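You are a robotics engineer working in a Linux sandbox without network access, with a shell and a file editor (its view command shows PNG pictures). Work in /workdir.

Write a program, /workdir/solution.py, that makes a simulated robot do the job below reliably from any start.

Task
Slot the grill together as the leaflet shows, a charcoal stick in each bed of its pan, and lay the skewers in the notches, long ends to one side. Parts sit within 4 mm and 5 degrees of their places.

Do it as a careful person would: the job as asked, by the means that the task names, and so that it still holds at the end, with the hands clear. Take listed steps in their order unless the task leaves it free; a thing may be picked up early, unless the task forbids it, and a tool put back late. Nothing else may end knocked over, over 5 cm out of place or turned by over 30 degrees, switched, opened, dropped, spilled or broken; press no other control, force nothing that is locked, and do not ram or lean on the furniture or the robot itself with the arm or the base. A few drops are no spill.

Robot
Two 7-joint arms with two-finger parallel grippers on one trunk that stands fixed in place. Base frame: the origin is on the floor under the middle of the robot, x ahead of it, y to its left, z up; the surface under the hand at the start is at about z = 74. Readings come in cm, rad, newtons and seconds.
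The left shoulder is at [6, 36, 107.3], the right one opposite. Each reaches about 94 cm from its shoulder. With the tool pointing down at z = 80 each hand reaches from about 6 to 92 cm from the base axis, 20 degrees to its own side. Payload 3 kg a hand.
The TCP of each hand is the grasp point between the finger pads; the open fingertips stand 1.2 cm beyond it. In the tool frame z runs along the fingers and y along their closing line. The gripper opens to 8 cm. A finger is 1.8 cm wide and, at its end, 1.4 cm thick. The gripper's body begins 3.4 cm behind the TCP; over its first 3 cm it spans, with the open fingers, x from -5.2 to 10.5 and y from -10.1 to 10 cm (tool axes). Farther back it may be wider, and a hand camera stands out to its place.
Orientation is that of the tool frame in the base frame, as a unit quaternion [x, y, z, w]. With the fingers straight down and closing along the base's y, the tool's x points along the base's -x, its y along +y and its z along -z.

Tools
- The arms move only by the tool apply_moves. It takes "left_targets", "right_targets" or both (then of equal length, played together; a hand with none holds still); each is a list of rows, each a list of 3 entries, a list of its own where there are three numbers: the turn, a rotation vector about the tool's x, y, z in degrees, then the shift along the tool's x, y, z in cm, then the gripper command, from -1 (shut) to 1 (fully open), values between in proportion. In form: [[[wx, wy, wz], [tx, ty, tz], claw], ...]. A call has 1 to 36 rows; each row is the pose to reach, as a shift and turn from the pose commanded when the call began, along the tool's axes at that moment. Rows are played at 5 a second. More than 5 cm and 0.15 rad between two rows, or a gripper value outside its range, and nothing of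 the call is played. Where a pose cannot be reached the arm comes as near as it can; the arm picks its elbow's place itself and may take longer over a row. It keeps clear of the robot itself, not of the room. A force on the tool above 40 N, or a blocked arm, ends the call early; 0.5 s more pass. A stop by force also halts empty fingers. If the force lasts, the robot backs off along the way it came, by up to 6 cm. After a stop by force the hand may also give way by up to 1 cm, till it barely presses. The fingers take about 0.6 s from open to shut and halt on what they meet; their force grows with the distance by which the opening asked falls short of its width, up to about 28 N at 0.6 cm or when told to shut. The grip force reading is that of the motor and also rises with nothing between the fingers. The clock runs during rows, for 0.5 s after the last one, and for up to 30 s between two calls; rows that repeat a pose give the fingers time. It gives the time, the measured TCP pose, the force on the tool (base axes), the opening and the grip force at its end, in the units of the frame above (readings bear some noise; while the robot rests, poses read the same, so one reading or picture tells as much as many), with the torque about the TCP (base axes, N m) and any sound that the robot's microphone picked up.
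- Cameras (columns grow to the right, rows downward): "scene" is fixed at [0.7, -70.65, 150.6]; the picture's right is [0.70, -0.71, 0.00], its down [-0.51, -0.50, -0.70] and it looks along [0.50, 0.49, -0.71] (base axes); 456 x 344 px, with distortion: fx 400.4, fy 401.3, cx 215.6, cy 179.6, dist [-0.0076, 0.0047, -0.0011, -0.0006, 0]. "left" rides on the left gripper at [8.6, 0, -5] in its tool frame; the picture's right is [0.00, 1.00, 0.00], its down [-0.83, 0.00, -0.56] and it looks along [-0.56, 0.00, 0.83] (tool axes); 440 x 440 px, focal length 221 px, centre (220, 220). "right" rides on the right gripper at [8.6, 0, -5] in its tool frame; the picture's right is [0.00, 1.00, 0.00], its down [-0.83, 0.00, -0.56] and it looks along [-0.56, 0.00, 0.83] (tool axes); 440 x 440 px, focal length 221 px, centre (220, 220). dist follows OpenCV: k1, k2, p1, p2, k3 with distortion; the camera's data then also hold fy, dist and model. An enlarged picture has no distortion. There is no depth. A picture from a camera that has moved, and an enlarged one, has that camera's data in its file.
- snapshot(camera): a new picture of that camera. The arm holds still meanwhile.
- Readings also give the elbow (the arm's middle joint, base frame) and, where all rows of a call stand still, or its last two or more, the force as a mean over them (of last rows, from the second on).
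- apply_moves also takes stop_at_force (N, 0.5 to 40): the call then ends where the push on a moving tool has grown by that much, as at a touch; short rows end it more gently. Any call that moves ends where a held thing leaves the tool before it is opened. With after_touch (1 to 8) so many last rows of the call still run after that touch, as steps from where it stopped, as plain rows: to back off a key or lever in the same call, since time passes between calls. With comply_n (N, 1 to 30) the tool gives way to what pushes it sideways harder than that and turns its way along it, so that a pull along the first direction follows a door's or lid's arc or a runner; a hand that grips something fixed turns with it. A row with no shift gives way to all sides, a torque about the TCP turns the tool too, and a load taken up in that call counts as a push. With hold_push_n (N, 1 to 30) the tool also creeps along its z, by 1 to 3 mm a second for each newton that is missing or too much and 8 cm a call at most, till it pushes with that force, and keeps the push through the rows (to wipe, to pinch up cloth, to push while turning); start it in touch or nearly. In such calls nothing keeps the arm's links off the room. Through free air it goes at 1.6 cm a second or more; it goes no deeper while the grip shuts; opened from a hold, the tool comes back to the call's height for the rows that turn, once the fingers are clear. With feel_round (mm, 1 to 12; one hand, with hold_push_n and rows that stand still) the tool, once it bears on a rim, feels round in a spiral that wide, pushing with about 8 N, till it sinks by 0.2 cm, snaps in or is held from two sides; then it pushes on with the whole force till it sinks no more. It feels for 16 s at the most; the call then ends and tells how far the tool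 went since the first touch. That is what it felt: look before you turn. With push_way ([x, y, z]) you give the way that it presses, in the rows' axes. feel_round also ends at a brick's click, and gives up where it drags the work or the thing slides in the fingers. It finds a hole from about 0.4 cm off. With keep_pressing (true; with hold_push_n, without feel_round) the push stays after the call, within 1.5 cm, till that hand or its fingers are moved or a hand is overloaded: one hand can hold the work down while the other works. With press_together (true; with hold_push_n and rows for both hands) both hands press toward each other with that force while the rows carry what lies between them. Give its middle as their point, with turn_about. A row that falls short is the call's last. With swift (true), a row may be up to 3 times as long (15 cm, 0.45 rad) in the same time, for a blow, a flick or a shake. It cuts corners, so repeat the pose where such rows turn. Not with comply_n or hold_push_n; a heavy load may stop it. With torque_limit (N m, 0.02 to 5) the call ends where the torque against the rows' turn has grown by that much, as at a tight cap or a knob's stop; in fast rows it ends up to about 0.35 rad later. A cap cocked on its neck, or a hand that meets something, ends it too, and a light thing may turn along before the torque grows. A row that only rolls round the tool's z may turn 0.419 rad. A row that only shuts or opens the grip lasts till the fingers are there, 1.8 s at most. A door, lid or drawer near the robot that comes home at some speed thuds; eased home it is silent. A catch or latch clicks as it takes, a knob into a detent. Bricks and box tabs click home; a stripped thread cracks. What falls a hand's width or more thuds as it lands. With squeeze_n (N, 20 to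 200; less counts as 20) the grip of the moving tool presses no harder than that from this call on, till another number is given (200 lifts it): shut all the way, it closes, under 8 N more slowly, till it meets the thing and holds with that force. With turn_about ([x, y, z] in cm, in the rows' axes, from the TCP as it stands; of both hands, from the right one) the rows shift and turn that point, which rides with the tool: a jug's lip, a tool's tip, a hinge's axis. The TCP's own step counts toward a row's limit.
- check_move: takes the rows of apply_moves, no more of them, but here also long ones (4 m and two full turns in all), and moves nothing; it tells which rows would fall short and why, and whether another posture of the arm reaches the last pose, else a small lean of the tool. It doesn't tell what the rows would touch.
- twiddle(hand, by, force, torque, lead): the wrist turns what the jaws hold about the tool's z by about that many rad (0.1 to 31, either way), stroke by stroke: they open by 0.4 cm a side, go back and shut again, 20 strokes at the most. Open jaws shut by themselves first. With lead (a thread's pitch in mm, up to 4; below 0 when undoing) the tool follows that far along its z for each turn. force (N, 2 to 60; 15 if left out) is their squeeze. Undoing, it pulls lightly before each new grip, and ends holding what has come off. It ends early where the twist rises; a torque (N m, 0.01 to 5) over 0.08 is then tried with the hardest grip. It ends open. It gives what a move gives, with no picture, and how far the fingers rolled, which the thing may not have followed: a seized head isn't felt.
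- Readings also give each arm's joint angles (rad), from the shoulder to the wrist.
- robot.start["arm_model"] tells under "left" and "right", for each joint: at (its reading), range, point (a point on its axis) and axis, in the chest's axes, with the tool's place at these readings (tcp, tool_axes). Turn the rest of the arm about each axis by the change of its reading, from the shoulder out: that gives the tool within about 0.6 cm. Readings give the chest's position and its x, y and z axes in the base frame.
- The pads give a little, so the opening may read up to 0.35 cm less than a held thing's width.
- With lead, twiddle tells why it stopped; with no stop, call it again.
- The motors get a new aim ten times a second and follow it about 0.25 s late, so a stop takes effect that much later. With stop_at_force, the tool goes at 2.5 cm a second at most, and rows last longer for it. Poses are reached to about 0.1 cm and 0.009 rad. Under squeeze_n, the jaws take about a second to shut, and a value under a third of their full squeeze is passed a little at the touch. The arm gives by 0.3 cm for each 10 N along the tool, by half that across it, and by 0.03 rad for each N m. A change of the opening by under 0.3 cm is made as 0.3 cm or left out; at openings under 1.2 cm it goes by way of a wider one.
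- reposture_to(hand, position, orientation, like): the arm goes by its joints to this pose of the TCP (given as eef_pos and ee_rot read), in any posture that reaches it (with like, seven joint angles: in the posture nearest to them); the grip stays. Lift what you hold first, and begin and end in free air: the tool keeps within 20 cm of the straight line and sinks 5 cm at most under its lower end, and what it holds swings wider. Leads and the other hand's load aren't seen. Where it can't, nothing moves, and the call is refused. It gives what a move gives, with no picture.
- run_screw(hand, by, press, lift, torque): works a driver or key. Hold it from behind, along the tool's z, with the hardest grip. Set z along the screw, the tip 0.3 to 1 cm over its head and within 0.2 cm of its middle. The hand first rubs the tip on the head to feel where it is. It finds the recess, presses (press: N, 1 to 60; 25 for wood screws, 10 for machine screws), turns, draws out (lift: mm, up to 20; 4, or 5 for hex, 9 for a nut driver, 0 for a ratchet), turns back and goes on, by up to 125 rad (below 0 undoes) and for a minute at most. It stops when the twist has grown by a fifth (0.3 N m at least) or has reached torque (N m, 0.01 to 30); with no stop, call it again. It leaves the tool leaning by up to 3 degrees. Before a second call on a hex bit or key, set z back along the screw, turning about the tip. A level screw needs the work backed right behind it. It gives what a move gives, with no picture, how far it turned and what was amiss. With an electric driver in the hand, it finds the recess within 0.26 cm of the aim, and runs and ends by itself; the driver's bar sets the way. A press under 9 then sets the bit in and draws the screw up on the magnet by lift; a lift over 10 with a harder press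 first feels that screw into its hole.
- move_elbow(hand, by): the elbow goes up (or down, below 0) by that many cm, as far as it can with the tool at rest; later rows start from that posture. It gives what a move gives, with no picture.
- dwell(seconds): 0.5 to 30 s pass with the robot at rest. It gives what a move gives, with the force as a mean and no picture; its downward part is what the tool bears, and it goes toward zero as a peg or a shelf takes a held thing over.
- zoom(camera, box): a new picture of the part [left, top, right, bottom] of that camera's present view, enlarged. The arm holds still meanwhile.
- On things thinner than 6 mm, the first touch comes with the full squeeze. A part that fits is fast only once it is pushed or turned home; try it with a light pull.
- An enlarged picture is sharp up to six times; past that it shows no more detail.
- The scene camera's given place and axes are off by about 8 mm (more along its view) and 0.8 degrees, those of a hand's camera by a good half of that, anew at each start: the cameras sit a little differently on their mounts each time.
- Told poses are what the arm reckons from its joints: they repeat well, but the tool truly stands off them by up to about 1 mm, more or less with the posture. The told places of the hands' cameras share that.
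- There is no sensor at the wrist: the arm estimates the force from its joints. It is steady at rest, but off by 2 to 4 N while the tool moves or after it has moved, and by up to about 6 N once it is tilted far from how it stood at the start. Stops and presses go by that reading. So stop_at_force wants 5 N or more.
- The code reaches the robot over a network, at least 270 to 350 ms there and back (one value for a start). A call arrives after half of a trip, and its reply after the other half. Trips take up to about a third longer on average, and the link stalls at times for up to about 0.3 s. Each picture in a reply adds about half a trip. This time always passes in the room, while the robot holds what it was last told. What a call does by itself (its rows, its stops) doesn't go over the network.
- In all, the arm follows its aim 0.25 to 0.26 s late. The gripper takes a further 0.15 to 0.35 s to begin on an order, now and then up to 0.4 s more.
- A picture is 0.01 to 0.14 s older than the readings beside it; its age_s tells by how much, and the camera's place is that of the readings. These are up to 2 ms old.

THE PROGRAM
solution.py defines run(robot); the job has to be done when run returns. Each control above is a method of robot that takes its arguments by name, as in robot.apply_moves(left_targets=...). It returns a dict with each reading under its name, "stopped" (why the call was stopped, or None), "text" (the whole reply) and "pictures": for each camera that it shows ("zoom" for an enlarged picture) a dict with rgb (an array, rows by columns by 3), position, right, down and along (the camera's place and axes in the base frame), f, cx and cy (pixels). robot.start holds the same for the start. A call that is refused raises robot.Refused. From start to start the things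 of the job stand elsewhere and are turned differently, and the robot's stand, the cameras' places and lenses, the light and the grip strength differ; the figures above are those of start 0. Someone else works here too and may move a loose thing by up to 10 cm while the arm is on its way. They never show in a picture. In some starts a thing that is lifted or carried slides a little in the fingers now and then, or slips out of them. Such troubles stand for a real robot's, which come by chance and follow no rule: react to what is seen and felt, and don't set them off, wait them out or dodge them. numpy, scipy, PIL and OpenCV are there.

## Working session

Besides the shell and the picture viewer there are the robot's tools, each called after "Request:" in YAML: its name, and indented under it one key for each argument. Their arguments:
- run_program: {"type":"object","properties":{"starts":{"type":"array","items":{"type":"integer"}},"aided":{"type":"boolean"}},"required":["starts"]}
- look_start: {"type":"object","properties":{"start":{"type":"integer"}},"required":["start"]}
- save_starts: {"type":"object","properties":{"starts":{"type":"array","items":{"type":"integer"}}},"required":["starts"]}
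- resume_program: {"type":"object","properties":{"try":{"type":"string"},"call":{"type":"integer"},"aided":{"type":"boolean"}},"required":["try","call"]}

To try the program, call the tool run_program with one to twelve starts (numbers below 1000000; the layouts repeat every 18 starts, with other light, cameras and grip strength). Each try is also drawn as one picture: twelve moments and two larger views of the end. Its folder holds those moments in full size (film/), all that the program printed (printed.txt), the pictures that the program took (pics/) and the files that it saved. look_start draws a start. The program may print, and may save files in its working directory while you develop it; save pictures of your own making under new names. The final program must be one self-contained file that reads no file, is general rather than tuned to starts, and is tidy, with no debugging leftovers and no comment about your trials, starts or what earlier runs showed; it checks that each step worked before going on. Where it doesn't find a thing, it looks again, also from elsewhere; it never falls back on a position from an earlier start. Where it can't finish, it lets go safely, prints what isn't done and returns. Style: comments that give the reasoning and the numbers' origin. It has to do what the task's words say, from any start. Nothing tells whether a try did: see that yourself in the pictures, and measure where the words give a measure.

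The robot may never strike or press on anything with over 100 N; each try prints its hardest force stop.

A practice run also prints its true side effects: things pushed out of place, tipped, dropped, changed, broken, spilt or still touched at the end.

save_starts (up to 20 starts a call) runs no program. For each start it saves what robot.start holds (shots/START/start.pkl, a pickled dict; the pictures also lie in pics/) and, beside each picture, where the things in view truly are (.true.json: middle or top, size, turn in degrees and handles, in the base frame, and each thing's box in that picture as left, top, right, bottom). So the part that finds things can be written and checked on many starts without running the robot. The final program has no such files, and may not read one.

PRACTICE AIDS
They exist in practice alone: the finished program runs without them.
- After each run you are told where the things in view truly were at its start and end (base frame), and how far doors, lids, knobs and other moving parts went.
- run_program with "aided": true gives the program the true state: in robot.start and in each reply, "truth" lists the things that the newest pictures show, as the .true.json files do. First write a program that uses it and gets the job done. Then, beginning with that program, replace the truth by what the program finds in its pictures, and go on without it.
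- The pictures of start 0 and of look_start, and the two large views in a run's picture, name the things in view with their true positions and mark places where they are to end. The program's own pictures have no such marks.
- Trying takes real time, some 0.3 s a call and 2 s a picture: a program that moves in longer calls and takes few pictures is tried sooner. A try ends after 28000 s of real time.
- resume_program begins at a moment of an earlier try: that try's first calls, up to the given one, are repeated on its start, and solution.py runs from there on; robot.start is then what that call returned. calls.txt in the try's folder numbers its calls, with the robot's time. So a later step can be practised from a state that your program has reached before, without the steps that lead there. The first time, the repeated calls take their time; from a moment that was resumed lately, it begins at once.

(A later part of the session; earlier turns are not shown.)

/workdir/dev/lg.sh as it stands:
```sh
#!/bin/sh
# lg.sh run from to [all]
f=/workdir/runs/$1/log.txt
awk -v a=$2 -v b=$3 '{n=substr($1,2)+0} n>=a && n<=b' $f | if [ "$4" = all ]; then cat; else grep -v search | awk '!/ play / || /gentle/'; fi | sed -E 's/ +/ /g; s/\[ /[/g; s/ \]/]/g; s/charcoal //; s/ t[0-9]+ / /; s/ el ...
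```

```bash
cd /workdir; dev/lg.sh 042_start101 200 760 | grep -v -E "fit (leaflet|plate holder|skewer|skewer board) |fit (base|stick) (8|1[0-9]) |SEARCH" | head -130
```

```text
#220 PLAN left stick cost 1.2 from [66.13 44.04 75.48] y-29.0 to [58.9 -9.76 82.3] y5.4 grip [0.09 0. -0.61 0. -8. 0.] 0.6s
#222 REPOSTURE left [0.246, -0.15, -0.12, 2.122, 0.01, 1.429, 0.124] [50.82 30.06 110.09] y179.8
#225 fit stick 1 [66.25 44.09 75.49] y-29.3 step [0.08 0.1 -0.01 0. 0. -0.31] sup 0.60 err [0.05 -0.11 -0.01]
#225 fit stick 1 [66.25 44.09 75.49] y-29.3 step [0.08 0.1 -0.01 0. 0. -0.32] sup 0.59 err [0.05 -0.11 -0.01]
#227 play l 15 [65.81 44.34 79.08] y150.7 off 0.06 0.2 op 5.18 F [1.2, -0.6, 0.2]
#228 fit stick 1 [66.18 44.08 75.49] y-29.9 step [-0.05 -0.04 -0.01 0 0. -0.58] sup 0.53 err [-0.02 -0.12 -0.01]
#228 fit stick 1 [66.24 44.2 75.49] y-26.7 step [-0.06 0.09 -0.01 0. 0. 2.62] sup 0.51 err [0.04 0 -0.01]
#230 play l 10 [66.1 44.13 76.11] y150.1 off 0.05 0.4 op 5.18 F [2.1, -0.4, 0.5]
#236 fit pan 1 [58.35 -1.26 80.12] y-84.6 step [-0.11 0.25 -0.26 -0.03 0.02 -0.01] sup 0.84 err [0.25 0.04 -0.38]
#236 fit stick 1 [59.12 -9.79 86.3] y5.5 step [0.02 -0.03 -0.27 -0.06 -0.35 -0.06] sup 0.87 err [0.22 0.01 -0.3]
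#238 play l 11 [59.04 -9.61 84.17] y-174.5 off 0.04 0.1 op 3.37 F [1.4, -1.2, 0.6]
#241 fit stick 1 [59.36 -9.74 82.03] y4.4 step [0.21 -0.13 0 0. 0. -1.02] sup 0.94 err [0.16 -0.04 -0.37]
#241 PLAN left stick cost 2.3 from [34.06 40.89 75.46] y43.1 to [58.61 -4.05 82.03] y5.4 grip [-0.09 0. -0.61 0. 8. 0.] 0.6s
#244 fit stick 1 [33.87 41.12 75.49] y44.2 step [0.02 0.3 -0.01 0. 0. 1.1] sup 0.61 err [0.07 0.02 -0.01]
#244 fit stick 1 [33.87 41.12 75.49] y44.1 step [0.02 0.31 -0.01 0. 0. 1.04] sup 0.64 err [0.07 0.02 -0.01]
#246 play l 15 [34.23 41.47 79.08] y-135.8 off 0.03 0.2 op 5.14 F [1.7, 0.3, 1.2]
#247 fit stick 1 [33.86 41.02 75.49] y42.4 step [-0.08 -0.06 -0.01 0 0. -1.77] sup 0.44 err [0.06 -0.08 -0.01]
#247 fit stick 1 [33.79 41.09 75.49] y45.5 step [-0.07 0.03 -0.01 0. 0. 1.31] sup 0.45 err [-0.01 -0.01 -0.01]
#247 TROUBLE the stick is not where it should be
#251 REPOSTURE left [0.253, -0.148, -0.126, 2.121, 0.012, 1.424, 0.124] [50.98 30.06 110.1] y179.9
#267 PLAN left stick cost 2.3 from [33.97 40.97 75.14] y-136.5 to [58.36 -4.18 82.32] y-174.6 grip [0.09 0. -0.61 0. -8. 0.] 0.6s
#270 fit stick 1 [33.54 40.82 75.1] y-136.5 step [0.42 -0.19 -0.04 -1.7 1.3 -0.02] sup 1.00 err [-0.26 -0.28 -0.4]
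#272 play l 15 [33.86 41.17 78.69] y43.5 off 0.12 0.2 op 5.14 F [1.1, 0.1, 1.5]
#273 fit stick 1 [33.56 40.81 75.08] y-136.4 step [-0.01 0.02 -0.02 -0.4 -0.16 0.02] sup 0.94 err [-0.24 -0.29 -0.42]
#275 play l 10 [33.61 40.87 75.69] y43.5 off 0.06 0.5 op 5.14 F [2.2, -0.3, 1.4]
#281 fit pan 1 [57.78 -1.36 80.16] y-84.6 step [-0.07 -0.32 -0.26 0. 0. -0.02] sup 0.63 err [-0.33 -0.06 -0.34]
#281 fit pan 1 [57.75 -1.35 80.15] y-84.6 step [-0.08 -0.35 -0.27 0.01 0.01 0.04] sup 0.67 err [-0.36 -0.05 -0.35]
#281 fit stick 1 [58.44 -4.16 86.87] y-174.7 step [-0.31 0 0.3 -0.01 -1.05 0.1] sup 0.81 err [-0.36 -0.06 -0.43]
#283 REPLY stopped in row 15 (left hand): the force on the tool changed by as much as was asked; the commanded pose now lies on the row's line, as far
#283 play l 15 [57.81 -4.17 82.4] y5.3 off 0.53 0.5 op 3.37 F [1.0, -0.5, 1.4]
#285 fit pan 1 [57.71 -1.34 80.1] y-84.7 step [-0.03 -0.07 -0.06 0 0.03 -0.07] sup 0.79 err [-0.4 -0.04 -0.4]
#285 fit stick 1 [57.82 -4.15 86.61] y-174.7 step [-0.04 0. 0.02 -0.01 0.17 0.01] sup 0.82 err [-0.38 -0.05 -0.39]
#287 REPLY stopped in row 14 (left hand): the force on the tool changed by as much as was asked; the commanded pose now lies on the row's line, as far
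#287 play l 15 [57.69 -4.15 82.32] y5.2 off 0.62 0.1 op 3.37 F [0.6, 0.8, 1.2]
#289 fit pan 1 [57.72 -1.33 80.07] y-84.6 step [-0.01 0.02 -0.03 0 0.02 0.1] sup 0.78 err [-0.38 -0.03 -0.43]
#289 fit stick 1 [57.77 -4.06 86.28] y-174.6 step [-0.01 0. 0. 0. -0.03 -0.01] sup 0.85 err [-0.33 -0.06 -0.42]
#291 REPLY stopped in row 13 (left hand): the force on the tool changed by as much as was asked; the commanded pose now lies on the row's line, as far
#291 play l 14 [57.7 -4.14 82.28] y5.3 off 0.64 0.1 op 3.37 F [2.3, 1.3, 1.1]
#292 TROUBLE the stick does not go home
#313 REPOSTURE left [0.255, -0.148, -0.133, 2.121, 0.017, 1.431, 0.122] [50.84 30.09 110.09] y179.9
#333 PLAN left stick cost 1.9 from [32.63 60.33 108.25] y-45.0 to [63. 42. 75.5] y-60.0 grip [0.09 0. -0.61 0. -8. 0.] 0.6s
#335 play l 21 [63.14 41.76 75.81] y119.9 off 0.08 0.5 op 3.37 F [1.3, -0.1, 0.7]
#338 fit stick 1 [63.04 41.92 75.49] y-60.4 step [0.06 0.04 -0.01 0. 0. -0.17] sup 0.53 err [0.04 -0.18 -0.01]
#338 fit stick 1 [63.04 41.92 75.49] y-60.4 step [0.06 0.04 -0.01 0. 0. -0.18] sup 0.53 err [0.04 -0.18 -0.01]
#338 PLAN left stick cost 0.2 from [63.04 41.92 75.49] y-60.4 to [58.38 -4.17 82.28] y-174.5 grip [0. 0. -0.62 0. 0. 0.] 0.5s
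#340 fit stick 1 [63.08 41.98 75.49] y-58.4 step [-0.03 0.07 -0.01 0. 0. 1.93] sup 0.54 err [0.08 -0.12 -0.01]
#340 fit stick 1 [63.05 41.95 75.49] y-60.2 step [-0.03 0.02 -0.01 0. 0. 0.15] sup 0.62 err [0.05 -0.15 -0.01]
#342 play l 16 [63.08 41.98 79.11] y121.6 off 0.07 0.2 op 5.25 F [1.2, 0.2, 0.8]
#343 fit stick 1 [63. 42. 75.49] y-61.2 step [-0.06 -0.06 -0.01 0 0. -2.78] sup 0.49 err [0. -0.1 -0.01]
#343 fit stick 1 [63.09 42.05 75.49] y-57.5 step [-0.06 0.04 -0.01 0. 0. 0.94] sup 0.50 err [0.09 -0.05 -0.01]
#343 TROUBLE the stick is not where it should be
#361 PLAN left stick cost 0.2 from [63.11 42.07 75.04] y120.6 to [58.35 -4.16 82.33] y5.4 grip [0. 0. -0.62 0 0 -180.] 0.5s
#364 fit stick 1 [63.13 41.82 75.01] y120.5 step [-0.22 0.11 -0.03 -1.16 1.5 -0.16] sup 1.00 err [0.13 -0.28 -0.49]
#366 play l 15 [63.11 41.78 78.63] y120.5 off 0.08 0.1 op 5.22 F [1.9, 0.3, 1.3]
#367 fit stick 1 [63.14 41.83 75.02] y120.4 step [0.01 -0.01 0.01 0.05 0.62 -0.04] sup 1.00 err [0.14 -0.27 -0.48]
#369 play l 10 [63.13 41.83 75.64] y120.4 off 0.05 0.1 op 5.22 F [0.6, -1.2, 2.4]
#375 fit pan 1 [57.87 -1.37 80.17] y-84.6 step [-0.02 -0.23 -0.26 0. -0.01 0.01] sup 0.61 err [-0.24 -0.07 -0.33]
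#375 fit pan 1 [57.9 -1.38 80.18] y-84.6 step [-0.02 -0.2 -0.25 0 -0.01 -0.01] sup 0.67 err [-0.21 -0.08 -0.32]
#375 fit stick 1 [58.25 -4.2 86.74] y5.6 step [0.19 0.01 0.3 0.02 0.39 0.06] sup 0.91 err [-0.35 -0.1 -0.46]
#377 REPLY stopped in row 15 (left hand): the force on the tool changed by as much as was asked; the commanded pose now lies on the row's line, as far
#377 play l 15 [57.93 -4.18 82.43] y5.4 off 0.40 0.3 op 3.37 F [0.8, 0.4, 1.3]
#379 fit pan 1 [57.74 -1.35 80.04] y-84.7 step [-0.04 -0.12 -0.13 0. 0.03 -0.09] sup 0.71 err [-0.36 -0.04 -0.46]
#379 fit pan 1 [57.75 -1.35 80.04] y-84.6 step [-0.04 -0.12 -0.13 0. 0.03 -0.06] sup 0.71 err [-0.36 -0.04 -0.46]
#379 fit stick 1 [57.9 -4.16 86.48] y5.2 step [0.04 0 0.04 0.01 -0.33 0.04] sup 0.91 err [-0.3 -0.06 -0.42]
#381 REPLY stopped in row 14 (left hand): the force on the tool changed by as much as was asked; the commanded pose now lies on the row's line, as far
#381 play l 14 [57.75 -4.16 82.26] y5.2 off 0.60 0.3 op 3.37 F [0.5, -0.9, 1.0]
#383 fit pan 1 [57.72 -1.33 80.05] y-84.6 step [-0.01 -0.02 0.01 0. 0.03 0.09] sup 0.69 err [-0.39 -0.03 -0.45]
#383 fit pan 1 [57.72 -1.33 80.05] y-84.6 step [-0.01 -0.02 0.01 0. 0.03 0.09] sup 0.69 err [-0.39 -0.03 -0.45]
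#383 fit stick 1 [57.8 -4.09 86.13] y5.6 step [0.01 0 0.01 0. -0.03 0.01] sup 0.91 err [-0.3 -0.09 -0.37]
#385 REPLY stopped in row 14 (left hand): the force on the tool changed by as much as was asked; the commanded pose now lies on the row's line, as far
#385 play l 14 [57.73 -4.14 82.25] y5.3 off 0.58 0.4 op 3.37 F [0.7, -1.3, 1.0]
#386 TROUBLE the stick does not go home
#407 REPOSTURE left [0.072, -0.15, 0.045, 2.124, 0.03, 1.428, 0.105] [50.81 30.11 110.02] y179.9
#427 PLAN left stick cost 1.9 from [32.73 60.35 108.12] y135.2 to [63. 42. 75.5] y90.0 grip [0. 0. -0.62 0 0 -180.] 0.6s
#429 REPLY stopped in row 21 (left hand): the force on the tool changed by as much as was asked; the commanded pose now lies on the row's line, as far
#429 play l 21 [63. 41.75 75.8] y89.9 off 0.16 0.2 op 3.33 F [-0.2, 0.7, 1.9]
#432 fit stick 1 [62.83 41.89 75.49] y89.1 step [-0.12 0.23 -0.01 0 0 -0.85] sup 0.57 err [-0.07 -0.21 -0.01]
#432 fit stick 1 [62.86 41.89 75.49] y91.3 step [-0.12 0.19 -0.01 0 0 1.35] sup 0.54 err [-0.04 -0.21 -0.01]
#432 PLAN left stick cost 0.1 from [62.83 41.89 75.49] y89.1 to [58.38 -4.18 82.29] y5.4 grip [0. 0. -0.62 0 0 -180.] 0.5s
#434 fit stick 1 [62.86 41.9 75.49] y91.0 step [0.01 -0.03 -0.01 0 0 1.89] sup 0.61 err [-0.04 -0.2 -0.01]
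#434 fit stick 1 [62.83 41.9 75.49] y89.1 step [0.01 0 -0.01 0 0 0.05] sup 0.60 err [-0.07 -0.2 -0.01]
#436 play l 16 [62.86 41.9 79.11] y91.0 off 0.05 0.2 op 5.22 F [1.3, 0.4, 1.4]
#437 fit stick 1 [62.88 41.96 75.49] y92.2 step [0.06 -0.02 -0.01 0 0 1.18] sup 0.50 err [-0.02 -0.14 -0.01]
#437 fit stick 1 [62.77 41.96 75.5] y88.3 step [0.06 0.09 0 0. 0. -2.73] sup 0.51 err [-0.13 -0.14 -0.]
#437 TROUBLE the stick is not where it should be
#455 PLAN left stick cost 3.3 from [62.92 41.97 75.14] y89.7 to [58.35 -4.19 82.33] y5.4 grip [-1.1 0. -0.62 0. 0. 0.] 0.5s
#458 fit stick 1 [62.77 42.29 75.03] y89.9 step [0.32 0.13 -0.14 -8.91 1.43 0.11] sup 1.00 err [-0.13 0.19 -0.47]
#460 play l 15 [62.78 43.42 78.64] y-90.1 off 0.07 0.5 op 5.22 F [1.6, 1.0, 1.0]
#461 fit stick 1 [62.84 42.26 75.04] y89.8 step [-0.03 -0.07 0.01 -0.41 -0.28 -0.1] sup 1.00 err [-0.06 0.16 -0.46]
#463 play l 10 [62.84 43.36 75.66] y-90.2 off 0.09 0.2 op 5.22 F [1.3, 0.7, 1.0]
#469 fit pan 1 [58.3 -1.29 80.09] y-84.6 step [-0.1 0.21 -0.34 -0.02 0.02 -0.05] sup 0.81 err [0.19 0.02 -0.41]
#469 fit stick 1 [58.37 -4.19 86.83] y5.4 step [-0.19 0. 0.32 0 -0.49 -0.23] sup 0.95 err [0.27 0.01 -0.47]
#471 REPLY stopped in row 15 (left hand): the force on the tool changed by as much as was asked; the commanded pose now lies on the row's line, as far
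#471 play l 15 [59.83 -3.95 82.33] y-174.4 off 0.51 0.3 op 3.37 F [1.2, 2.1, 0.5]
#473 fit pan 1 [58.31 -1.28 80.06] y-84.6 step [0 0.01 -0.04 -0.01 0.01 0.08] sup 0.82 err [0.21 0.02 -0.44]
#473 fit stick 1 [58.62 -3.99 86.58] y4.8 step [-0.02 0. 0.03 0. 0.22 -0.09] sup 0.99 err [0.22 0.01 -0.42]
#475 REPLY stopped in row 15 (left hand): the force on the tool changed by as much as was asked; the commanded pose now lies on the row's line, as far
#475 play l 15 [59.87 -3.94 82.26] y-174.2 off 0.55 0.1 op 3.37 F [1.5, 0.1, 0.7]
#477 fit pan 1 [58.33 -1.29 80.03] y-84.6 step [0.01 0.02 -0.02 -0.01 0.01 -0.07] sup 0.81 err [0.23 0.01 -0.47]
#477 fit stick 1 [58.75 -4.05 86.25] y5.3 step [0 0 0. 0 -0.01 -0.03] sup 0.99 err [0.25 -0.05 -0.45]
#479 REPLY stopped in row 14 (left hand): the force on the tool changed by as much as was asked; the commanded pose now lies on the row's line, as far
#479 play l 14 [59.9 -3.94 82.24] y-174.3 off 0.58 0.3 op 3.37 F [2.1, -0.3, 1.3]
#480 TROUBLE the stick does not go home
#518 PLAN left stick cost 1.9 from [32.09 61.1 108.02] y-45.7 to [63. 42. 75.5] y-60.0 grip [-1.1 0. -0.62 0. 0. 0.] 0.4s
#520 play l 20 [63.67 40.86 75.79] y120.4 off 0.08 0.5 op 3.37 F [0.9, 0.5, 1.3]
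#523 fit stick 1 [63. 41.83 75.49] y-61.0 step [0.19 -0.06 -0.01 0. 0. -0.78] sup 0.53 err [0 -0.17 -0.01]
#523 fit stick 1 [63.02 41.85 75.49] y-58.6 step [0.19 -0.03 -0.01 0. 0. 1.62] sup 0.54 err [0.02 -0.15 -0.01]
#523 PLAN left stick cost 0.2 from [63. 41.83 75.49] y-61.0 to [58.39 -4.16 82.27] y-174.5 grip [0. 0. -0.62 0. 0. 0.] 0.5s
#525 fit stick 1 [62.95 41.86 75.49] y-60.4 step [-0.04 -0.03 -0.01 0. 0. 0.57] sup 0.51 err [-0.05 -0.14 -0.01]
#525 fit stick 1 [63. 41.89 75.49] y-58.4 step [-0.05 0.03 -0.01 0. 0. 2.57] sup 0.55 err [0 -0.11 -0.01]
#527 play l 15 [62.95 41.86 79.11] y119.6 off 0.07 0.4 op 5.14 F [1.9, 0.5, 1.6]
#528 fit stick 1 [62.89 41.93 75.49] y-61.4 step [-0.09 -0.02 -0.01 0 0. -0.99] sup 0.42 err [-0.11 -0.07 -0.01]
#528 fit stick 1 [62.64 42.34 75.49] y-59.6 step [-0.57 -0.04 -0.01 0. 0. 0.83] sup 0.53 err [-0.36 0.34 -0.01]
#528 TROUBLE the stick is not where it should be
#546 PLAN left stick cost 1.2 from [62.87 41.81 75.5] y-59.9 to [58.36 -4.18 82.32] y-174.6 grip [-0.09 0. -0.61 0. 8. 0.] 0.5s
#549 fit stick 1 [62.97 41.88 75.49] y-60.9 step [-0.01 0.12 -0.01 0 0. -0.99] sup 0.55 err [-0.03 -0.12 -0.01]
#549 fit stick 1 [62.95 41.87 75.49] y-60.0 step [-0.01 0.09 -0.01 0. 0. -0.11] sup 0.50 err [-0.05 -0.13 -0.01]
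#551 play l 15 [63.21 41.44 79.08] y119.1 off 0.05 0.2 op 5.25 F [-0.9, 0.9, 1.7]
#552 fit stick 1 [62.97 41.97 75.5] y-57.5 step [-0.08 0.05 0 0. 0. 3.35] sup 0.46 err [-0.03 -0.03 -0.]
#552 fit stick 1 [62.9 41.93 75.49] y-61.5 step [-0.07 -0.03 -0.01 0 0. -0.65] sup 0.42 err [-0.1 -0.07 -0.01]
#552 TROUBLE the stick is not where it should be
#572 REPOSTURE left [0.29, -0.148, -0.164, 2.119, 0.007, 1.431, 0.127] [50.87 30.13 110.11] y179.9
#592 PLAN left stick cost 0.2 from [62.98 41.9 75.1] y120.0 to [58.39 -4.19 82.28] y5.5 grip [0. 0. -0.62 0 0 -180.] 0.5s
#595 fit stick 1 [63.03 41.71 75.01] y120.2 step [-0.2 0.04 -0.1 -6.02 -0.68 0.16] sup 1.00 err [0.03 -0.29 -0.49]
#597 play l 15 [63.01 41.67 78.63] y120.2 off 0.04 0.2 op 5.22 F [-0.1, 0.3, 1.8]
#598 fit stick 1 [63.06 41.72 75.02] y120.2 step [0. -0.03 0.01 0.02 0.36 -0.01] sup 1.00 err [0.06 -0.28 -0.48]
#600 play l 10 [63.05 41.72 75.64] y120.2 off 0.08 0.2 op 5.22 F [1.2, -0.6, 2.3]
#606 fit pan 1 [57.88 -1.37 80.16] y-84.7 step [-0.06 -0.25 -0.22 0 -0.01 -0.27] sup 0.58 err [-0.23 -0.07 -0.34]
#606 fit pan 1 [57.85 -1.36 80.14] y-84.7 step [-0.07 -0.28 -0.24 0. 0 -0.22] sup 0.49 err [-0.26 -0.06 -0.36]
#606 fit stick 1 [58.42 -4.21 86.82] y5.3 step [0.25 0.02 0.27 0.06 0.54 0.02] sup 0.81 err [-0.38 -0.01 -0.48]
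```

```bash
cd /workdir; cat src/c_view.py; grep -n "mount" runs/042_*/log.txt runs/03[5-8]_*/log.txt | sed -E 's/ +/ /g; s/runs\///; s/\/log.txt:[0-9]+:#[0-9]+ t[0-9]+//' | cut -c1-110
```

```text
# ---------------------------------------------------------------- pictures

# Colours as ranges of lightness, red over green, and green over blue. All three are logarithms
# relative to the table's wood in the same camera, which cancels exposure and colour cast.
COLOURS = {
    "wood": ((-0.6, 0.4), (-0.08, 0.07), (-0.14, 0.13)),
    "black": ((-9, -0.66), (-0.3, 0.04), (-0.5, -0.08)),
    "grey": ((-0.7, 0.8), (-0.24, -0.05), (-0.4, -0.16)),
    "white": ((-0.2, 0.8), (-0.24, -0.05), (-0.45, -0.16)),
    "brown": ((-9, -0.1), (0.06, 9), (-0.3, 9)),
    "meat": ((-0.6, 9), (0.03, 9), (-0.4, -0.08)),
    "stalk": ((-0.45, 9), (-0.32, -0.1), (-0.13, 9)),
    "green": ((-9, 0.1), (-9, -0.19), (-0.28, 9)),
}
COLOUR_SOFTNESS = 0.2, 0.04, 0.06


def tints(logs):
    return np.stack([logs.mean(-1), logs[..., 0] - logs[..., 1], logs[..., 1] - logs[..., 2]], -1)


def wood_colour(views):
    """The commonest warm colour of the table in front of the robot, as logarithms."""
    spots = lattice(np.arange(45, 85), np.arange(-45, 50), TABLE)
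    logs = np.log(np.vstack([view.sample(view.rgb, spots)[0][view.frames(view.project(spots))]
                             for view in views]) + 4)
    warmth = logs[:, 0] - logs[:, 2]
    colour = np.median(logs[warmth > np.median(warmth)], 0)
    for _ in range(8):
        weights = np.exp(-0.5 * np.square(tints(logs - colour) / COLOUR_SOFTNESS).sum(1))
        colour = weights @ logs / weights.sum()
    return colour


class View:
    """A picture with the pose of its camera (x right, y down, z along the view)."""

    def __init__(self, picture, camera, hand=join([]), wood=None):
        self.rgb = np.asarray(picture["rgb"], np.float32)
        self.focal = picture["f"]
        self.centre = np.array([picture["cx"], picture["cy"]]) - 0.5
        self.size = np.array(self.rgb.shape[1::-1])
        self.camera = camera
        self.hand = hand
        self.wood = wood
        self.maps = {}
        # The root evens out the grain and brings up edges in dark places.
        self.tones = np.sqrt(self.rgb * 255)

    @property
    def eye(self):
        return self.camera[:3, 3]

    def project(self, points):
        local = (points - self.eye) @ self.camera[:3, :3]
        return local[..., :2] / np.maximum(local[..., 2:], 0.5) * self.focal + self.centre

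    def frames(self, pixels, margin=0):
        return ((pixels >= margin) & (pixels <= self.size - 1 - margin)).all(-1)

    def at_height(self, pixels, height):
        rays = np.c_[(pixels - self.centre) / self.focal, np.ones(len(pixels))]
        rays = rays @ self.camera[:3, :3].T
        return self.eye + rays * (height - self.eye[2]) / np.minimum(rays[:, 2:], -0.01)

    def sample(self, image, points):
        """The image's values where the points appear, and which of them are in the picture."""
        pixels = self.project(points)
        columns, rows = np.moveaxis(np.clip(pixels + 0.5, 0, self.size - 1).astype(int), -1, 0)
        return image[rows, columns], self.frames(pixels)

    def colour_map(self, colour):
        """How well each pixel has that colour, from 0 to 1."""
        if colour not in self.maps:
            tint = tints(np.log(cv2.GaussianBlur(self.rgb, (0, 0), 0.6) + 4) - self.wood)
            low, high = np.transpose(COLOURS[colour])
            inside = np.minimum(tint - low, high - tint) / COLOUR_SOFTNESS + 0.5
            self.maps[colour] = np.clip(inside, 0, 1).prod(2).astype(np.float32)
        return self.maps[colour]

    def uncovered(self, solid):
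        """The pixels that show neither the solid nor the camera's own hand."""
        mask = np.ones(self.rgb.shape[:2], np.uint8)
        boxes = carry(join([solid, self.hand]), CUBE)
        for corners in boxes[((boxes - self.eye) @ self.camera[:3, 2]).max(1) > 0.5]:
            outline = cv2.convexHull(np.rint(self.project(corners)).astype(np.int32))
            cv2.fillConvexPoly(mask, outline, 0)
        return cv2.erode(mask, None)

    def visible_edges(self, pose, edges, solid, most=500):
        """Those edge samples of a thing at pose that this view shows past the solid."""
        placed = carry_edges(pose, edges)
        sight = unit(self.eye - placed[:, :3])
        facing = (placed[:, 6:12].reshape(-1, 2, 3) * sight[:, None]).sum(2) > 0
        shown = np.where(placed[:, 12] > 0, facing.any(1), facing.sum(1) == 1)
        shown &= abs((sight * placed[:, 3:6]).sum(1)) < 0.97
        shown &= self.frames(self.project(placed[:, :3]), 5)
        shown[shown] = ~hidden(placed[shown, :3], self.eye, join([solid, self.hand]))
        chosen = np.flatnonzero(shown)
        return edges[chosen[np.linspace(0, len(chosen) - 1, min(most, len(chosen))).astype(int)]]

    def contrast_across(self, pose, edges, reach):
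        """For each edge sample: the contrast at half-pixel offsets across its picture, out to
        reach, and how many pixels it moves that way for each unit of a step of the pose."""
        def pixels_at(step):
            return self.project(carry(pose @ steps_to_poses(step), edges[:, :3]))

        pixels = pixels_at(np.zeros(6))
        along = unit(self.project(carry(pose, edges[:, :3] + 0.01 * edges[:, 3:6])) - pixels)
        across = along[:, ::-1] * [-1, 1]
        rates = ((pixels_at(0.01 * np.eye(6)) - pixels) * across).sum(2).T / 0.01
        offsets = np.arange(-2 * reach - 6, 2 * reach + 7) / 2
        line = pixels[:, None] + offsets[:, None] * across[:, None]
        tones = sum(cv2.remap(self.tones, (line + k * along[:, None]).astype(np.float32), None,
                              cv2.INTER_LINEAR, borderMode=cv2.BORDER_REPLICATE)
                    for k in (-2, -1, 0, 1, 2)) / 5
        slope = gaussian_filter1d(tones, 1.6, axis=1, order=1)[:, 6:-6]
        return 2 * norm(slope, axis=2), rates


def best_step(contrast, rates, spread, prior, rng):
    """The step that puts most edge samples on contrast, by a search from blurred to sharp."""
    merit = np.log(contrast / (contrast + 6) + 1e-3)
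    middle, rows = contrast.shape[1] // 2, np.arange(len(rates))
    steps = np.vstack([np.zeros(6), rng.normal(size=(3000, 6)) * spread])
    for blur in (6, 4, 2.5, 1.5, 1, 0.6):
        # Peaks are widened, not averaged: an average would favour cluttered places.
        bell = -np.square(np.arange(-int(5 * blur), int(5 * blur) + 1) / 2 / blur) / 2
        widened = np.exp(grey_dilation(merit, structure=bell[None]))
        columns = np.clip(np.rint(2 * steps @ rates.T).astype(int) + middle, 0, 2 * middle)
        score = widened[rows, columns].mean(1) - 0.001 * prior(steps)
        best = steps[np.argsort(-score)[:100]]
        scatter = inv(rates.T @ rates / len(rates) / (0.35 * blur) ** 2 + np.diag(4 / spread ** 2))
        jitter = rng.normal(size=(1400, 6)) @ np.linalg.cholesky(scatter).T
        steps = np.vstack([best, np.repeat(best, 14, 0) + jitter])
    return best[0]


def nearest_peaks(contrast):
    """The offset in pixels of each row's likeliest peak, and whether it has one."""
    middle = contrast.shape[1] // 2
    before, here, after = contrast[:, :-2], contrast[:, 1:-1], contrast[:, 2:]
    offsets = np.arange(1 - middle, middle) / 2
    merit = ((here >= before) & (here > after)) * np.sqrt(here) * np.exp(-offsets ** 2 / 6)
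    at = np.arange(len(contrast)), merit.argmax(1)
    bend = np.minimum(before[at] - 2 * here[at] + after[at], -1e-6)
    # A contrast of 3 is about twice what the grain of a plain surface gives.
    found = (merit[at] > 0) & (here[at] > 3)
    return (offsets[at[1]] + 0.25 * (before[at] - after[at]) / bend) * found, found


def fit_edges(pose, spread, sights):
    """Fits a model to pictures. spread is the doubt about pose, as a step in its own axes;
    sights(pose) gives the views with the edge samples that each shows.

    Returns the pose and the share of the samples that lie on an edge of the picture.
    """
    first, spread, rng = pose, np.maximum(spread, 1e-3), np.random.default_rng(0)

    def measure(reach):
        parts = [view.contrast_across(pose, edges, reach) for view, edges in seen if len(edges)]
        return [np.vstack(column) for column in zip(*parts)]

    for scale in (1, 0.4, 0, 0, 0):
        seen = sights(pose)
        if sum(len(edges) for _, edges in seen) < 12:
            return first, 0.0
        gone = step_between(first, pose)
        contrast, rates = measure(4)
        if scale:
            reach = np.clip(3 * scale * np.percentile(norm(rates * spread, axis=1), 90), 6, 80)
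            step = best_step(*measure(int(reach)), scale * spread,
                             lambda steps: (((gone + steps) / spread) ** 2).sum(1), rng)
        else:
            offsets, found = nearest_peaks(contrast)
            step = np.zeros(6)
            for _ in range(6):
                # Cauchy weights; neighbouring samples share their errors, hence the 0.2.
                weights = 0.2 * found / (0.5 + (offsets - rates @ step) ** 2)
                normal = rates.T @ (rates * weights[:, None]) + np.diag(spread ** -2.0)
                step = np.linalg.solve(normal, rates.T @ (weights * offsets) - gone / spread ** 2)
        pose = pose @ steps_to_poses(step)
    return pose, np.mean(found & (abs(offsets - rates @ step) < 1))


def colour_share(colour, points, views, masks, doubt=1e-6):
    """How well points have a colour, as the mean of the views that show them, and how many do.
    With doubt, a point counts for less the fewer views show it."""
    total = count = 0
    for view, mask in zip(views, masks):
        value, framed = view.sample(np.where(mask, view.colour_map(colour), -1), points)
        shown = framed & (value >= 0)
        total, count = total + value * shown, count + shown
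    return total / (count + doubt), count


def likeness(shape, poses, views, masks):
    """How well the pictures have the shape's colours at each of these poses; 1 at the most."""
    score = sum(weight * colour_share(colour, carry(poses, points), views, masks, 0.2)[0].mean(-1)
                for colour, weight, points in shape.patches)
    return score / sum(max(weight, 0) for _, weight, _ in shape.patches)


def likeliest_pose(shape, rests, spread, views, masks, allowed, rng):
    """Searches for a shape that lies as one of the rests, shifted and turned on the table.

    Guesses put a point of its first patch on a pixel of that colour. The best ones are bred, by
    steps in proportion to the spread, in the directions in which that is not slight.
    """
    colour, _, points = shape.patches[0]
    guesses, count = [], 60000 // len(views)
    for view, mask in zip(views, masks):
        pixels = np.argwhere(view.colour_map(colour) * mask > 0.5)[:, ::-1]
        if len(pixels):
            poses = spin(rng.uniform(0, 360, count)) @ rng.choice(rests, count)
            anchors = carry(poses, rng.choice(points, (count, 1)))[:, 0]
            spots = view.at_height(rng.choice(pixels, count), anchors[:, 2:])
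            poses[:, :3, 3] += spots - anchors
            agreed = colour_share(colour, spots, views, masks)[0] > 0.4
            guesses.append(poses[agreed & allowed(poses)])
    poses = rng.permutation(join(guesses))[:12000]
    if not len(poses):
        return None
    for scatter in (2.5, 1.7, 1.1, 0.6, 0.3, 0):
        best = poses[np.argsort(-likeness(shape, poses, views, masks))[:150]]
        steps = rng.normal(size=(1500, 6)) * scatter * spread * (spread > 0.1)
        poses = np.resize(best, (1500, 4, 4)) @ steps_to_poses(steps)
        poses = join([best, poses[allowed(poses)]])
    return best[0]


# The hand camera as the robot's description gives it, in the tool frame.
CAMERA_MOUNT = shift(8.6, 0, -5) @ turn(y=-34.2) @ turn(z=90)
# Edges of a finger that this camera sees (x, y outward from the pad's face, z), and the palm's.
FINGER_EDGES = [
    ((1.09, 0.06, -0.574), (1.113, 0.672, -0.591)), ((1.036, 0.807, -0.45), (1.033, 0.811, 0.8)),
    ((0.776, 0.108, 1.122), (0.891, 0.718, 1.047)), ((1.024, 1.295, -0.45), (1.012, 1.295, 0.749)),
    ((-0.628, 0.076, -0.567), (-0.618, 0.578, -0.585)),
    ((1.047, 1.466, -0.661), (1.172, 2.246, -2.024)),
    ((-0.709, 0.717, -0.669), (-0.781, 1.186, -1.476)),
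    ((1.186, 2.35, -2.254), (1.166, 2.357, -3.003))]
PALM_EDGE = (1.645, -5, -3.377), (1.645, 5, -3.377)


def true_mount(pictures):
    """Where a hand camera sits in the tool frame, from (picture, opening) pairs of the fingers."""
    seen = []
    for picture, opening in pictures:
        lines = [(np.array(line) + [0, opening / 2, 0]) * [1, side, 1]
                 for line in FINGER_EDGES for side in (1, -1)]
        edges = np.vstack([edge(*line, spacing=norm(line[1] - line[0]) / 8) for line in lines]
                          + [edge(*PALM_EDGE, spacing=0.25)])
        seen.append((View(picture, np.eye(4)), carry_edges(inv(CAMERA_MOUNT), edges)))

    def sights(pose):
        return [(view, edges[view.frames(view.project(carry(pose, edges[:, :3])), 5)])
                for view, edges in seen]

    # By the description, the mounts are off by some 5 mm and 0.5 degrees, most along the view.
    error, support = max((fit_edges(shift(z=depth), [0.35, 0.35, 0.45, 0.3, 0.3, 0.3], sights)
                          for depth in (-0.8, 0, 0.8)), key=lambda fit: fit[1])
    return CAMERA_MOUNT @ inv(error), support
042_start101 mount left [ 0.23 -0.19 -1. -0.12 0.1 -0.03]
042_start101 mount right [ 0.09 -0.25 0.38 -0.03 0.6 0.6 ]
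042_start117 mount left [ 0.3 0.14 0.59 0.02 0.43 -0.53]
042_start117 mount right [ 0.23 0.17 -0.47 0.27 -0.39 -0.17]
035_start42 mount left [ 0.59 -0.4 -0.38 0.13 0.46 -0.2 ]
035_start42 mount right [ 0.25 0.06 0.65 0.32 0.25 -0.39]
035_start43 mount left [ 0. -0.23 0.35 -0.04 0.1 0.08]
035_start43 mount right [ 0.13 0.01 0.02 -0.15 0.09 -0.38]
035_start44 mount left [-0.15 0.13 0.44 -0.09 0.53 0.12]
035_start44 mount right [ 0.11 0.12 0.29 0.11 -0.11 -0.15]
035_start45 mount left [ 0.19 0.1 0.07 0.43 0.15 -0.05]
035_start45 mount right [ 0.18 0.05 -0.17 -0.35 -0.17 0.46]
035_start46 mount left [-0.24 -0.25 0.85 0.19 -0.02 -0.57]
035_start46 mount right [ 0.05 -0.1 0.08 -0.19 0.58 -0.03]
035_start47 mount left [-0.41 0.22 -0.11 0.14 0.21 -0.31]
035_start47 mount right [-0.14 0.25 -0.57 -0.65 -0.08 -0.46]
036_start48 mount left [-0.18 -0.17 0.18 0.47 -0.27 0.14]
036_start48 mount right [-0.35 0.14 0.5 0.18 -0.18 -0.19]
036_start49 mount left [ 0. 0.38 0.16 -0.43 0.22 -0.3 ]
036_start49 mount right [-0.39 -0.63 0.1 -0.04 -0.17 -0.44]
036_start50 mount left [-0.08 0.16 0.97 0.26 0.01 0.26]
036_start50 mount right [ 0.2 -0.17 0.4 0.17 -0.44 0.44]
036_start51 mount left [-0.12 -0.3 0.4 0.24 -0.1 -0.24]
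036_start51 mount right [-0.07 -0.08 1.03 -0.16 -0.13 0.09]
036_start52 mount left [-0.17 -0.16 0.14 0.18 0.21 -0.03]
036_start52 mount right [ 0.04 -0.12 1.28 0.18 -0.34 0.61]
036_start53 mount left [ 0.17 -0.19 -0.34 0.3 0.12 -0.19]
036_start53 mount right [ 0.25 -0.16 -0.09 0.03 -0.28 0.36]
037_start54 mount left [-0.27 0.02 -0.1 -0.03 0.12 0.15]
037_start54 mount right [-0.08 0.17 0.17 0.2 -0.02 -0.06]
037_start55 mount left [ 0.02 0.39 -0.89 -0.1 -0.24 0.44]
037_start55 mount right [-0.37 -0.21 -0.15 0.43 0.05 0.28]
037_start56 mount left [-0.41 -0.04 0.13 0.34 -0.18 -0.1 ]
037_start56 mount right [-0.54 0.16 -0.41 -0.06 -0.53 -0.14]
037_start57 mount left [0.02 0.51 0.36 0.12 0.18 0.02]
037_start57 mount right [-0.29 0.16 0.35 0.15 0.3 0.2 ]
037_start58 mount left [-0.38 -0.44 -0.79 -0.43 0.31 0.13]
037_start58 mount right [-0.59 -0.27 0.27 -0.06 0.15 -0.02]
037_start59 mount left [-0. -0.03 -0.03 0.11 0.04 -0.03]
037_start59 mount right [ 0.16 -0.22 -0.58 0.37 -0.54 -0.04]
038_start60 mount left [ 0.06 0.34 -0.57 -0.02 -0.22 -0.06]
038_start60 mount right [-0.04 -0.16 0.97 0.53 -0.02 0.01]
038_start61 mount left [-0.36 0.19 0.23 -0.22 0.19 -0.11]
038_start61 mount right [ 0.21 -0.27 0.18 0.33 -0.49 -0.17]
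038_start62 mount left [0.4 0.17 0.4 0.35 0.3 0.24]
038_start62 mount right [-0.03 -0.19 1.14 0.63 0.11 0.53]
038_start63 mount left [-0.23 -0.75 0.13 -0.11 -0.14 0.31]
038_start63 mount right [ 0.4 -0.37 -0.09 0.15 0.02 -0.5 ]
038_start64 mount left [ 0.35 0.21 0.19 -0.14 0.06 0.63]
038_start64 mount right [ 0.12 -0.18 -0.99 -0.07 0.09 0.1 ]
038_start65 mount left [-0.06 -0.31 0.43 -0.18 -0.11 0.01]
038_start65 mount right [ 0.05 -0.32 0.63 0.24 -0.28 -0.04]
```

```bash
cd /workdir; cat src/e_arm.py
```

```text
# ---------------------------------------------------------------- the arms

# The left arm's links from its wrist's middle, with x toward the hand, level, and toward the
# elbow. y runs inward along the wrist's hinge, to the side from which the forearm holds it.
WRIST_LINK = box((0, 9), 4.6, 4.6)
WRIST = box(5, (-4.8, 13), 5)
FOREARM = join([box((0, 24), (3, 13), 4.5, turn(y=-12)), box((22, 44), 6, (-11, 6), turn(y=-12))])


class Arm:
    """One arm with its gripper and its camera. pose is where its tool stands."""

    def __init__(self, robot, side):
        self.robot, self.side = robot, side
        self.outward = 1 if side == "left" else -1
        self.shoulder = np.array([6, 36 * self.outward, 107.3])
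        self.mount, self.wood = CAMERA_MOUNT, None
        # What it holds, by which grip, and the tool's pose and the thing's parent as it was taken.
        self.held = self.grip = self.origin = None
        self.pose = self.read(robot.start)
        self.gap = 8

    def read(self, reply):
        """Notes the opening and the joint angles in a reply, and returns the tool's pose in it."""
        self.opening = reply[f"{self.side}_opening"]
        self.angles = reply[f"{self.side}_joint angles"]
        pose = shift(*reply[f"{self.side}_eef_pos"])
        pose[:3, :3] = Rotation.from_quat(reply[f"{self.side}_ee_rot"]).as_matrix()
        return pose

    def joints(self, poses):
        """Wrist and elbow for these tool poses, the elbow being up.

        By the arm's model, the wrist lies 20.7 behind the TCP and 8.8 beside the tool's axis, and
        the upper arm and the forearm are 32.66 and 39.28 long.
        """
        axis, back = poses[..., :3, 2], self.shoulder - poses[..., :3, 3]
        beside = unit(back - axis * dot(back, axis)[..., None])
        wrist = poses[..., :3, 3] - 20.7 * axis + 8.8 * beside
        span = norm(wrist - self.shoulder, axis=-1, keepdims=True)
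        ahead = (wrist - self.shoulder) / span
        along = np.minimum((span ** 2 + 32.66 ** 2 - 39.28 ** 2) / (2 * span), 32.66)
        rise = np.sqrt(np.maximum(32.66 ** 2 - along ** 2, 0))
        return wrist, self.shoulder + along * ahead + rise * unit(UP - ahead * ahead[..., 2:])

    def polar(self, poses):
        """Poses as azimuth, radius and height from the shoulder, the tool's tilt about the radius
        and across it, and its twist. Straight lines in these keep the wrist in its range."""
        offset = poses[..., :3, 3] - self.shoulder
        local = spin(-heading(offset)) @ poses @ DOWN
        axis = local[..., :3, 2]
        tilt = unit(np.cross(UP, axis)) * np.degrees(np.arccos(np.clip(axis[..., 2:], -1, 1)))
        twist = heading((steps_to_poses(np.concatenate([0 * tilt, -tilt], -1)) @ local)[..., :3, 0])
        # The last joint turns by 164 degrees either way from a twist of 45 degrees inward.
        middle = -45 * self.outward
        twist = (twist - middle + 180) % 360 - 180 + middle
        return np.stack([heading(offset), norm(offset[..., :2], axis=-1), offset[..., 2],
                         tilt[..., 0], tilt[..., 1], twist], -1)

    def from_polar(self, polar):
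        return (shift(*self.shoulder) @ spin(polar[..., 0])
                @ steps_to_poses(polar[..., [1, 1, 2, 3, 4, 4]] * [1, 0, 1, 1, 1, 0])
                @ spin(polar[..., 5]) @ DOWN)

    def between(self, start, end, shares):
        first, last = self.polar(np.array([start, end]))
        return self.from_polar(first + np.multiply.outer(shares, last - first))

    def strain(self, poses):
        """0 for poses in easy reach, rising toward the arm's limits, and infinite past them."""
        wrist, elbow = self.joints(poses)
        span, polar = norm(wrist - self.shoulder, axis=-1), self.polar(poses)
        bend = np.degrees(np.arccos(np.clip(dot(unit(wrist - elbow), poses[..., :3, 2]), -1, 1)))
        twist = abs(polar[..., 5] + 45 * self.outward) + abs(polar[..., 3])
        # The joints' ranges let the wrist come 21.3 to 71.9 from the shoulder.
        # Far across the chest, the arm would get in the way of the other one.
        room = np.stack([(71.6 - span) / 1.5, (span - 22.5) / 3, (bend - 10) / 15,
                         (156 - twist) / 15, (72 + polar[..., 0] * self.outward) / 15])
        return np.where(room < 0, np.inf, np.maximum(1 - room, 0) ** 2).sum(0)

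    def solid(self, poses, gap, loaded=True):
        """The arm at all of these poses, with what it holds."""
        poses = np.reshape(poses, (-1, 4, 4))
        wrist, elbow = self.joints(poses)
        load = self.held.local @ self.held.shape.solid if self.held and loaded else join([])
        hinge = np.cross(poses[:, :3, 2], wrist - elbow)
        mirror = np.diag([1, self.outward, 1, 1])
        to_hand = (poses @ shift(z=-20.7))[:, :3, 3] - wrist
        return join([swept(poses, join([hand_solid(gap), box(4.5, 4.5, (-26, -10)), load])),
                     swept(frames(wrist, to_hand, np.cross(poses[:, :3, 2], to_hand)), WRIST_LINK),
                     swept(frames(wrist, np.cross(hinge, UP), hinge), mirror @ WRIST),
                     swept(frames(wrist, elbow - wrist, hinge), mirror @ FOREARM)])

    def play(self, poses, **options):
        rows = [[step[3:].tolist(), step[:3].tolist(), self.gap / 4 - 1]
                for step in (step_between(self.pose, pose) for pose in poses)]
        try:
            reply = self.robot.apply_moves(**{f"{self.side}_targets": rows}, **options)
        except self.robot.Refused as refusal:
            raise Trouble(f"the {self.side} arm refused a move ({refusal})") from refusal
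        measured = self.read(reply)
        # The readings scatter by more than the arm misses its aim, so a near aim is kept.
        self.pose = poses[-1] if close(poses[-1], measured, 0.15, 0.5) else measured
        return reply["stopped"]

    def move(self, goal, gently=False):
        """Goes to the goal, easing in and out. A gentle move ends at a touch; returns whether the
        tool got there, which any other move has to."""
        stride, swing = (0.6, 2) if gently else (4.5, 8)
        probe = self.between(self.pose, goal, np.linspace(0, 1, 21))
        steps = np.array([step_between(*pair) for pair in zip(probe, probe[1:])])
        effort = 20 * max(norm(steps[:, :3], axis=1).max() / stride,
                          norm(steps[:, 3:], axis=1).max() / swing)
        calls = int(effort / 21) + 1
        # The eased profile peaks at 1.5 times its mean speed.
        shares = np.linspace(0, 1, int(1.5 * effort / calls) + 4)[1:]
        shares = shares ** 2 * (3 - 2 * shares)
        start = self.pose
        for call in range(calls):
            # The force reading is off by up to 4 N in motion; twice that is a real touch.
            stopped = self.play(self.between(start, goal, (call + shares) / calls),
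                                **({"stop_at_force": 8} if gently else {}))
            if stopped:
                break
        if self.lost_hold():
            raise Trouble(f"the {self.held.shape.name} slipped out of the fingers")
        if gently:
            return close(self.pose, goal, 0.35, 2)
        if stopped or not close(self.pose, goal, 1, 4):
            raise Trouble(f"the {self.side} arm fell short ({stopped or 'out of reach'})")
        return True

    def wipe(self, way, depth):
        """Comes down to a touch and slides that way, so much deeper."""
        self.move(shift(z=-2) @ self.pose, gently=True)
        shares = np.r_[0, 0, np.linspace(0, 1, int(1.4 * norm(way)) + 3)]
        self.play([shift(*way * share - depth * UP) @ self.pose for share in shares])

    def lost_hold(self):
        return self.held and self.opening < self.grip.width / 2

    def set_gap(self, gap, **options):
        self.gap = gap
        self.play([self.pose] * 2, **options)

    def reposture(self):
        """Takes the posture that is nearest to the one of the start, with the tool where it is."""
        try:
            self.pose = self.read(self.robot.reposture_to(
                hand=self.side, position=self.pose[:3, 3].tolist(),
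                orientation=Rotation.from_matrix(self.pose[:3, :3]).as_quat().tolist(),
                like=list(self.robot.start[f"{self.side}_joint angles"])))
        except self.robot.Refused as refusal:
            print(f"The {self.side} arm keeps its posture ({refusal}).")

    def picture(self, window=None):
        if window is None:
            return self.robot.snapshot(camera=self.side)["pictures"][self.side]
        return self.robot.zoom(camera=self.side, box=list(map(float, window)))["pictures"]["zoom"]

    def look(self, in_the_way=join([]), at=None):
        """A view through the hand's camera, enlarged round the points at, if any."""
        window = None
        if at is not None:
            local = carry(inv(self.pose @ self.mount), at)
            pixels = 220 + 221 * local[:, :2] / local[:, 2:]
            half = min(220, np.ptp(pixels, axis=0).max() / 2 + 15)
            middle = np.clip((pixels.min(0) + pixels.max(0)) / 2, half, 440 - half)
            window = np.r_[middle - half, middle + half]
        picture = self.picture(window)
        camera = shift(*picture["position"])
        camera[:3, :3] = Rotation.from_matrix(
            np.transpose([picture["right"], picture["down"], picture["along"]])).as_matrix()
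        self.pose = camera @ inv(CAMERA_MOUNT)
        fingers_and_palm = self.pose @ hand_solid(self.opening)[:7]
        cover = join([fingers_and_palm, in_the_way])
        return View(picture, self.pose @ self.mount, cover, self.wood)

    def calibrate(self):
        """Finds the camera's true mount from pictures of the open and the shut fingers."""
        pictures = []
        for gap, windows in ((0, [(130, 260, 310, 440)]),
                             (8, [(0, 260, 180, 440), (260, 260, 440, 440)])):
            self.set_gap(gap)
            pictures += [(self.picture(window), self.opening) for window in windows]
        mount, support = true_mount(pictures)
        if support > 0.7:
            self.mount = mount

    def camera_at(self, x, y, z, yaw, pitch):
        """The tool pose that puts the camera there; y and yaw count toward this arm's side."""
        return (shift(x, y * self.outward, z) @ turn(z=yaw * self.outward) @ DOWN @ turn(y=pitch)
                @ shift(*-CAMERA_MOUNT[:3, 3]))
```

```bash
cd /workdir; ls dev | tr '\n' ' '; ls runs/042_start101/pics | head -24 | tr '\n' ' '; cat runs/042_start101/pics/$(ls runs/042_start101/pics | grep zoom | grep json | head -1); head -14 runs/042_start101/calls.txt; df -h /workdir | tail -1
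```

```text
ask.py ba.py build.sh cam.py cg.py chk.py chk_end.py core.py dry.py dry1.txt ed.py edg.py embed.py end039.png end040.png end041.png fault.py final.py final_039.py fing0.py finger.npy finger2.npy fitall.py fitbase.py fitted.pkl keep_solution.py lg.sh lib0.py lib1.py lift.py lift2.py mc.py mc2.py mont.py mounts.pkl moves.py o1.py o2.py pan1.py pan2.py panviews.pkl par.py plans.sh probe.py refit.py replay replay.py show.py slides.py slot.py src_026 src_034 src_036 src_037 src_038 st.py sticks.py stock.py sv.py t1.py t2.py t3.py t4.py t5.py t6.py t7.py t8.py t9.py tab.py tab.txt tc.pkl w0.pkl w1.pkl w10.pkl w11.pkl w12.pkl w13.pkl w14.pkl w15.pkl w16.pkl w17.pkl w2.pkl w3.pkl w4.pkl w5.pkl w6.pkl w7.pkl w8.pkl w9.pkl wrap.py 000_left.json 000_left.png 000_right.json 000_right.png 000_scene.json 000_scene.png 005_zoom.json 005_zoom.png 008_zoom.json 008_zoom.png 009_zoom.json 009_zoom.png 010_left.json 010_left.png 012_left.json 012_left.png 015_left.json 015_left.png 018_left.json 018_left.png 022_zoom.json 022_zoom.png 024_zoom.json 024_zoom.png {"position": [44.09, 29.98, 116.68], "right": [0.0029, 1.0, 0.0034], "down": [0.9443, -0.0037, 0.3291], "along": [0.3291, 0.0022, -0.9443], "f": 541.1, "cx": 220.0, "cy": -97.8, "age_s": 0.035}1 5.7 s apply_moves
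2 7.9 s apply_moves
3 9.7 s apply_moves
4 10.0 s zoom
5 12.2 s apply_moves
6 12.5 s zoom
7 13.0 s zoom
8 14.3 s snapshot
9 17.1 s apply_moves
10 17.5 s snapshot
11 20.9 s apply_moves
12 21.2 s snapshot
13 28.5 s apply_moves
14 28.8 s snapshot
/dev/vda        252G   11G   71G  13% /
```

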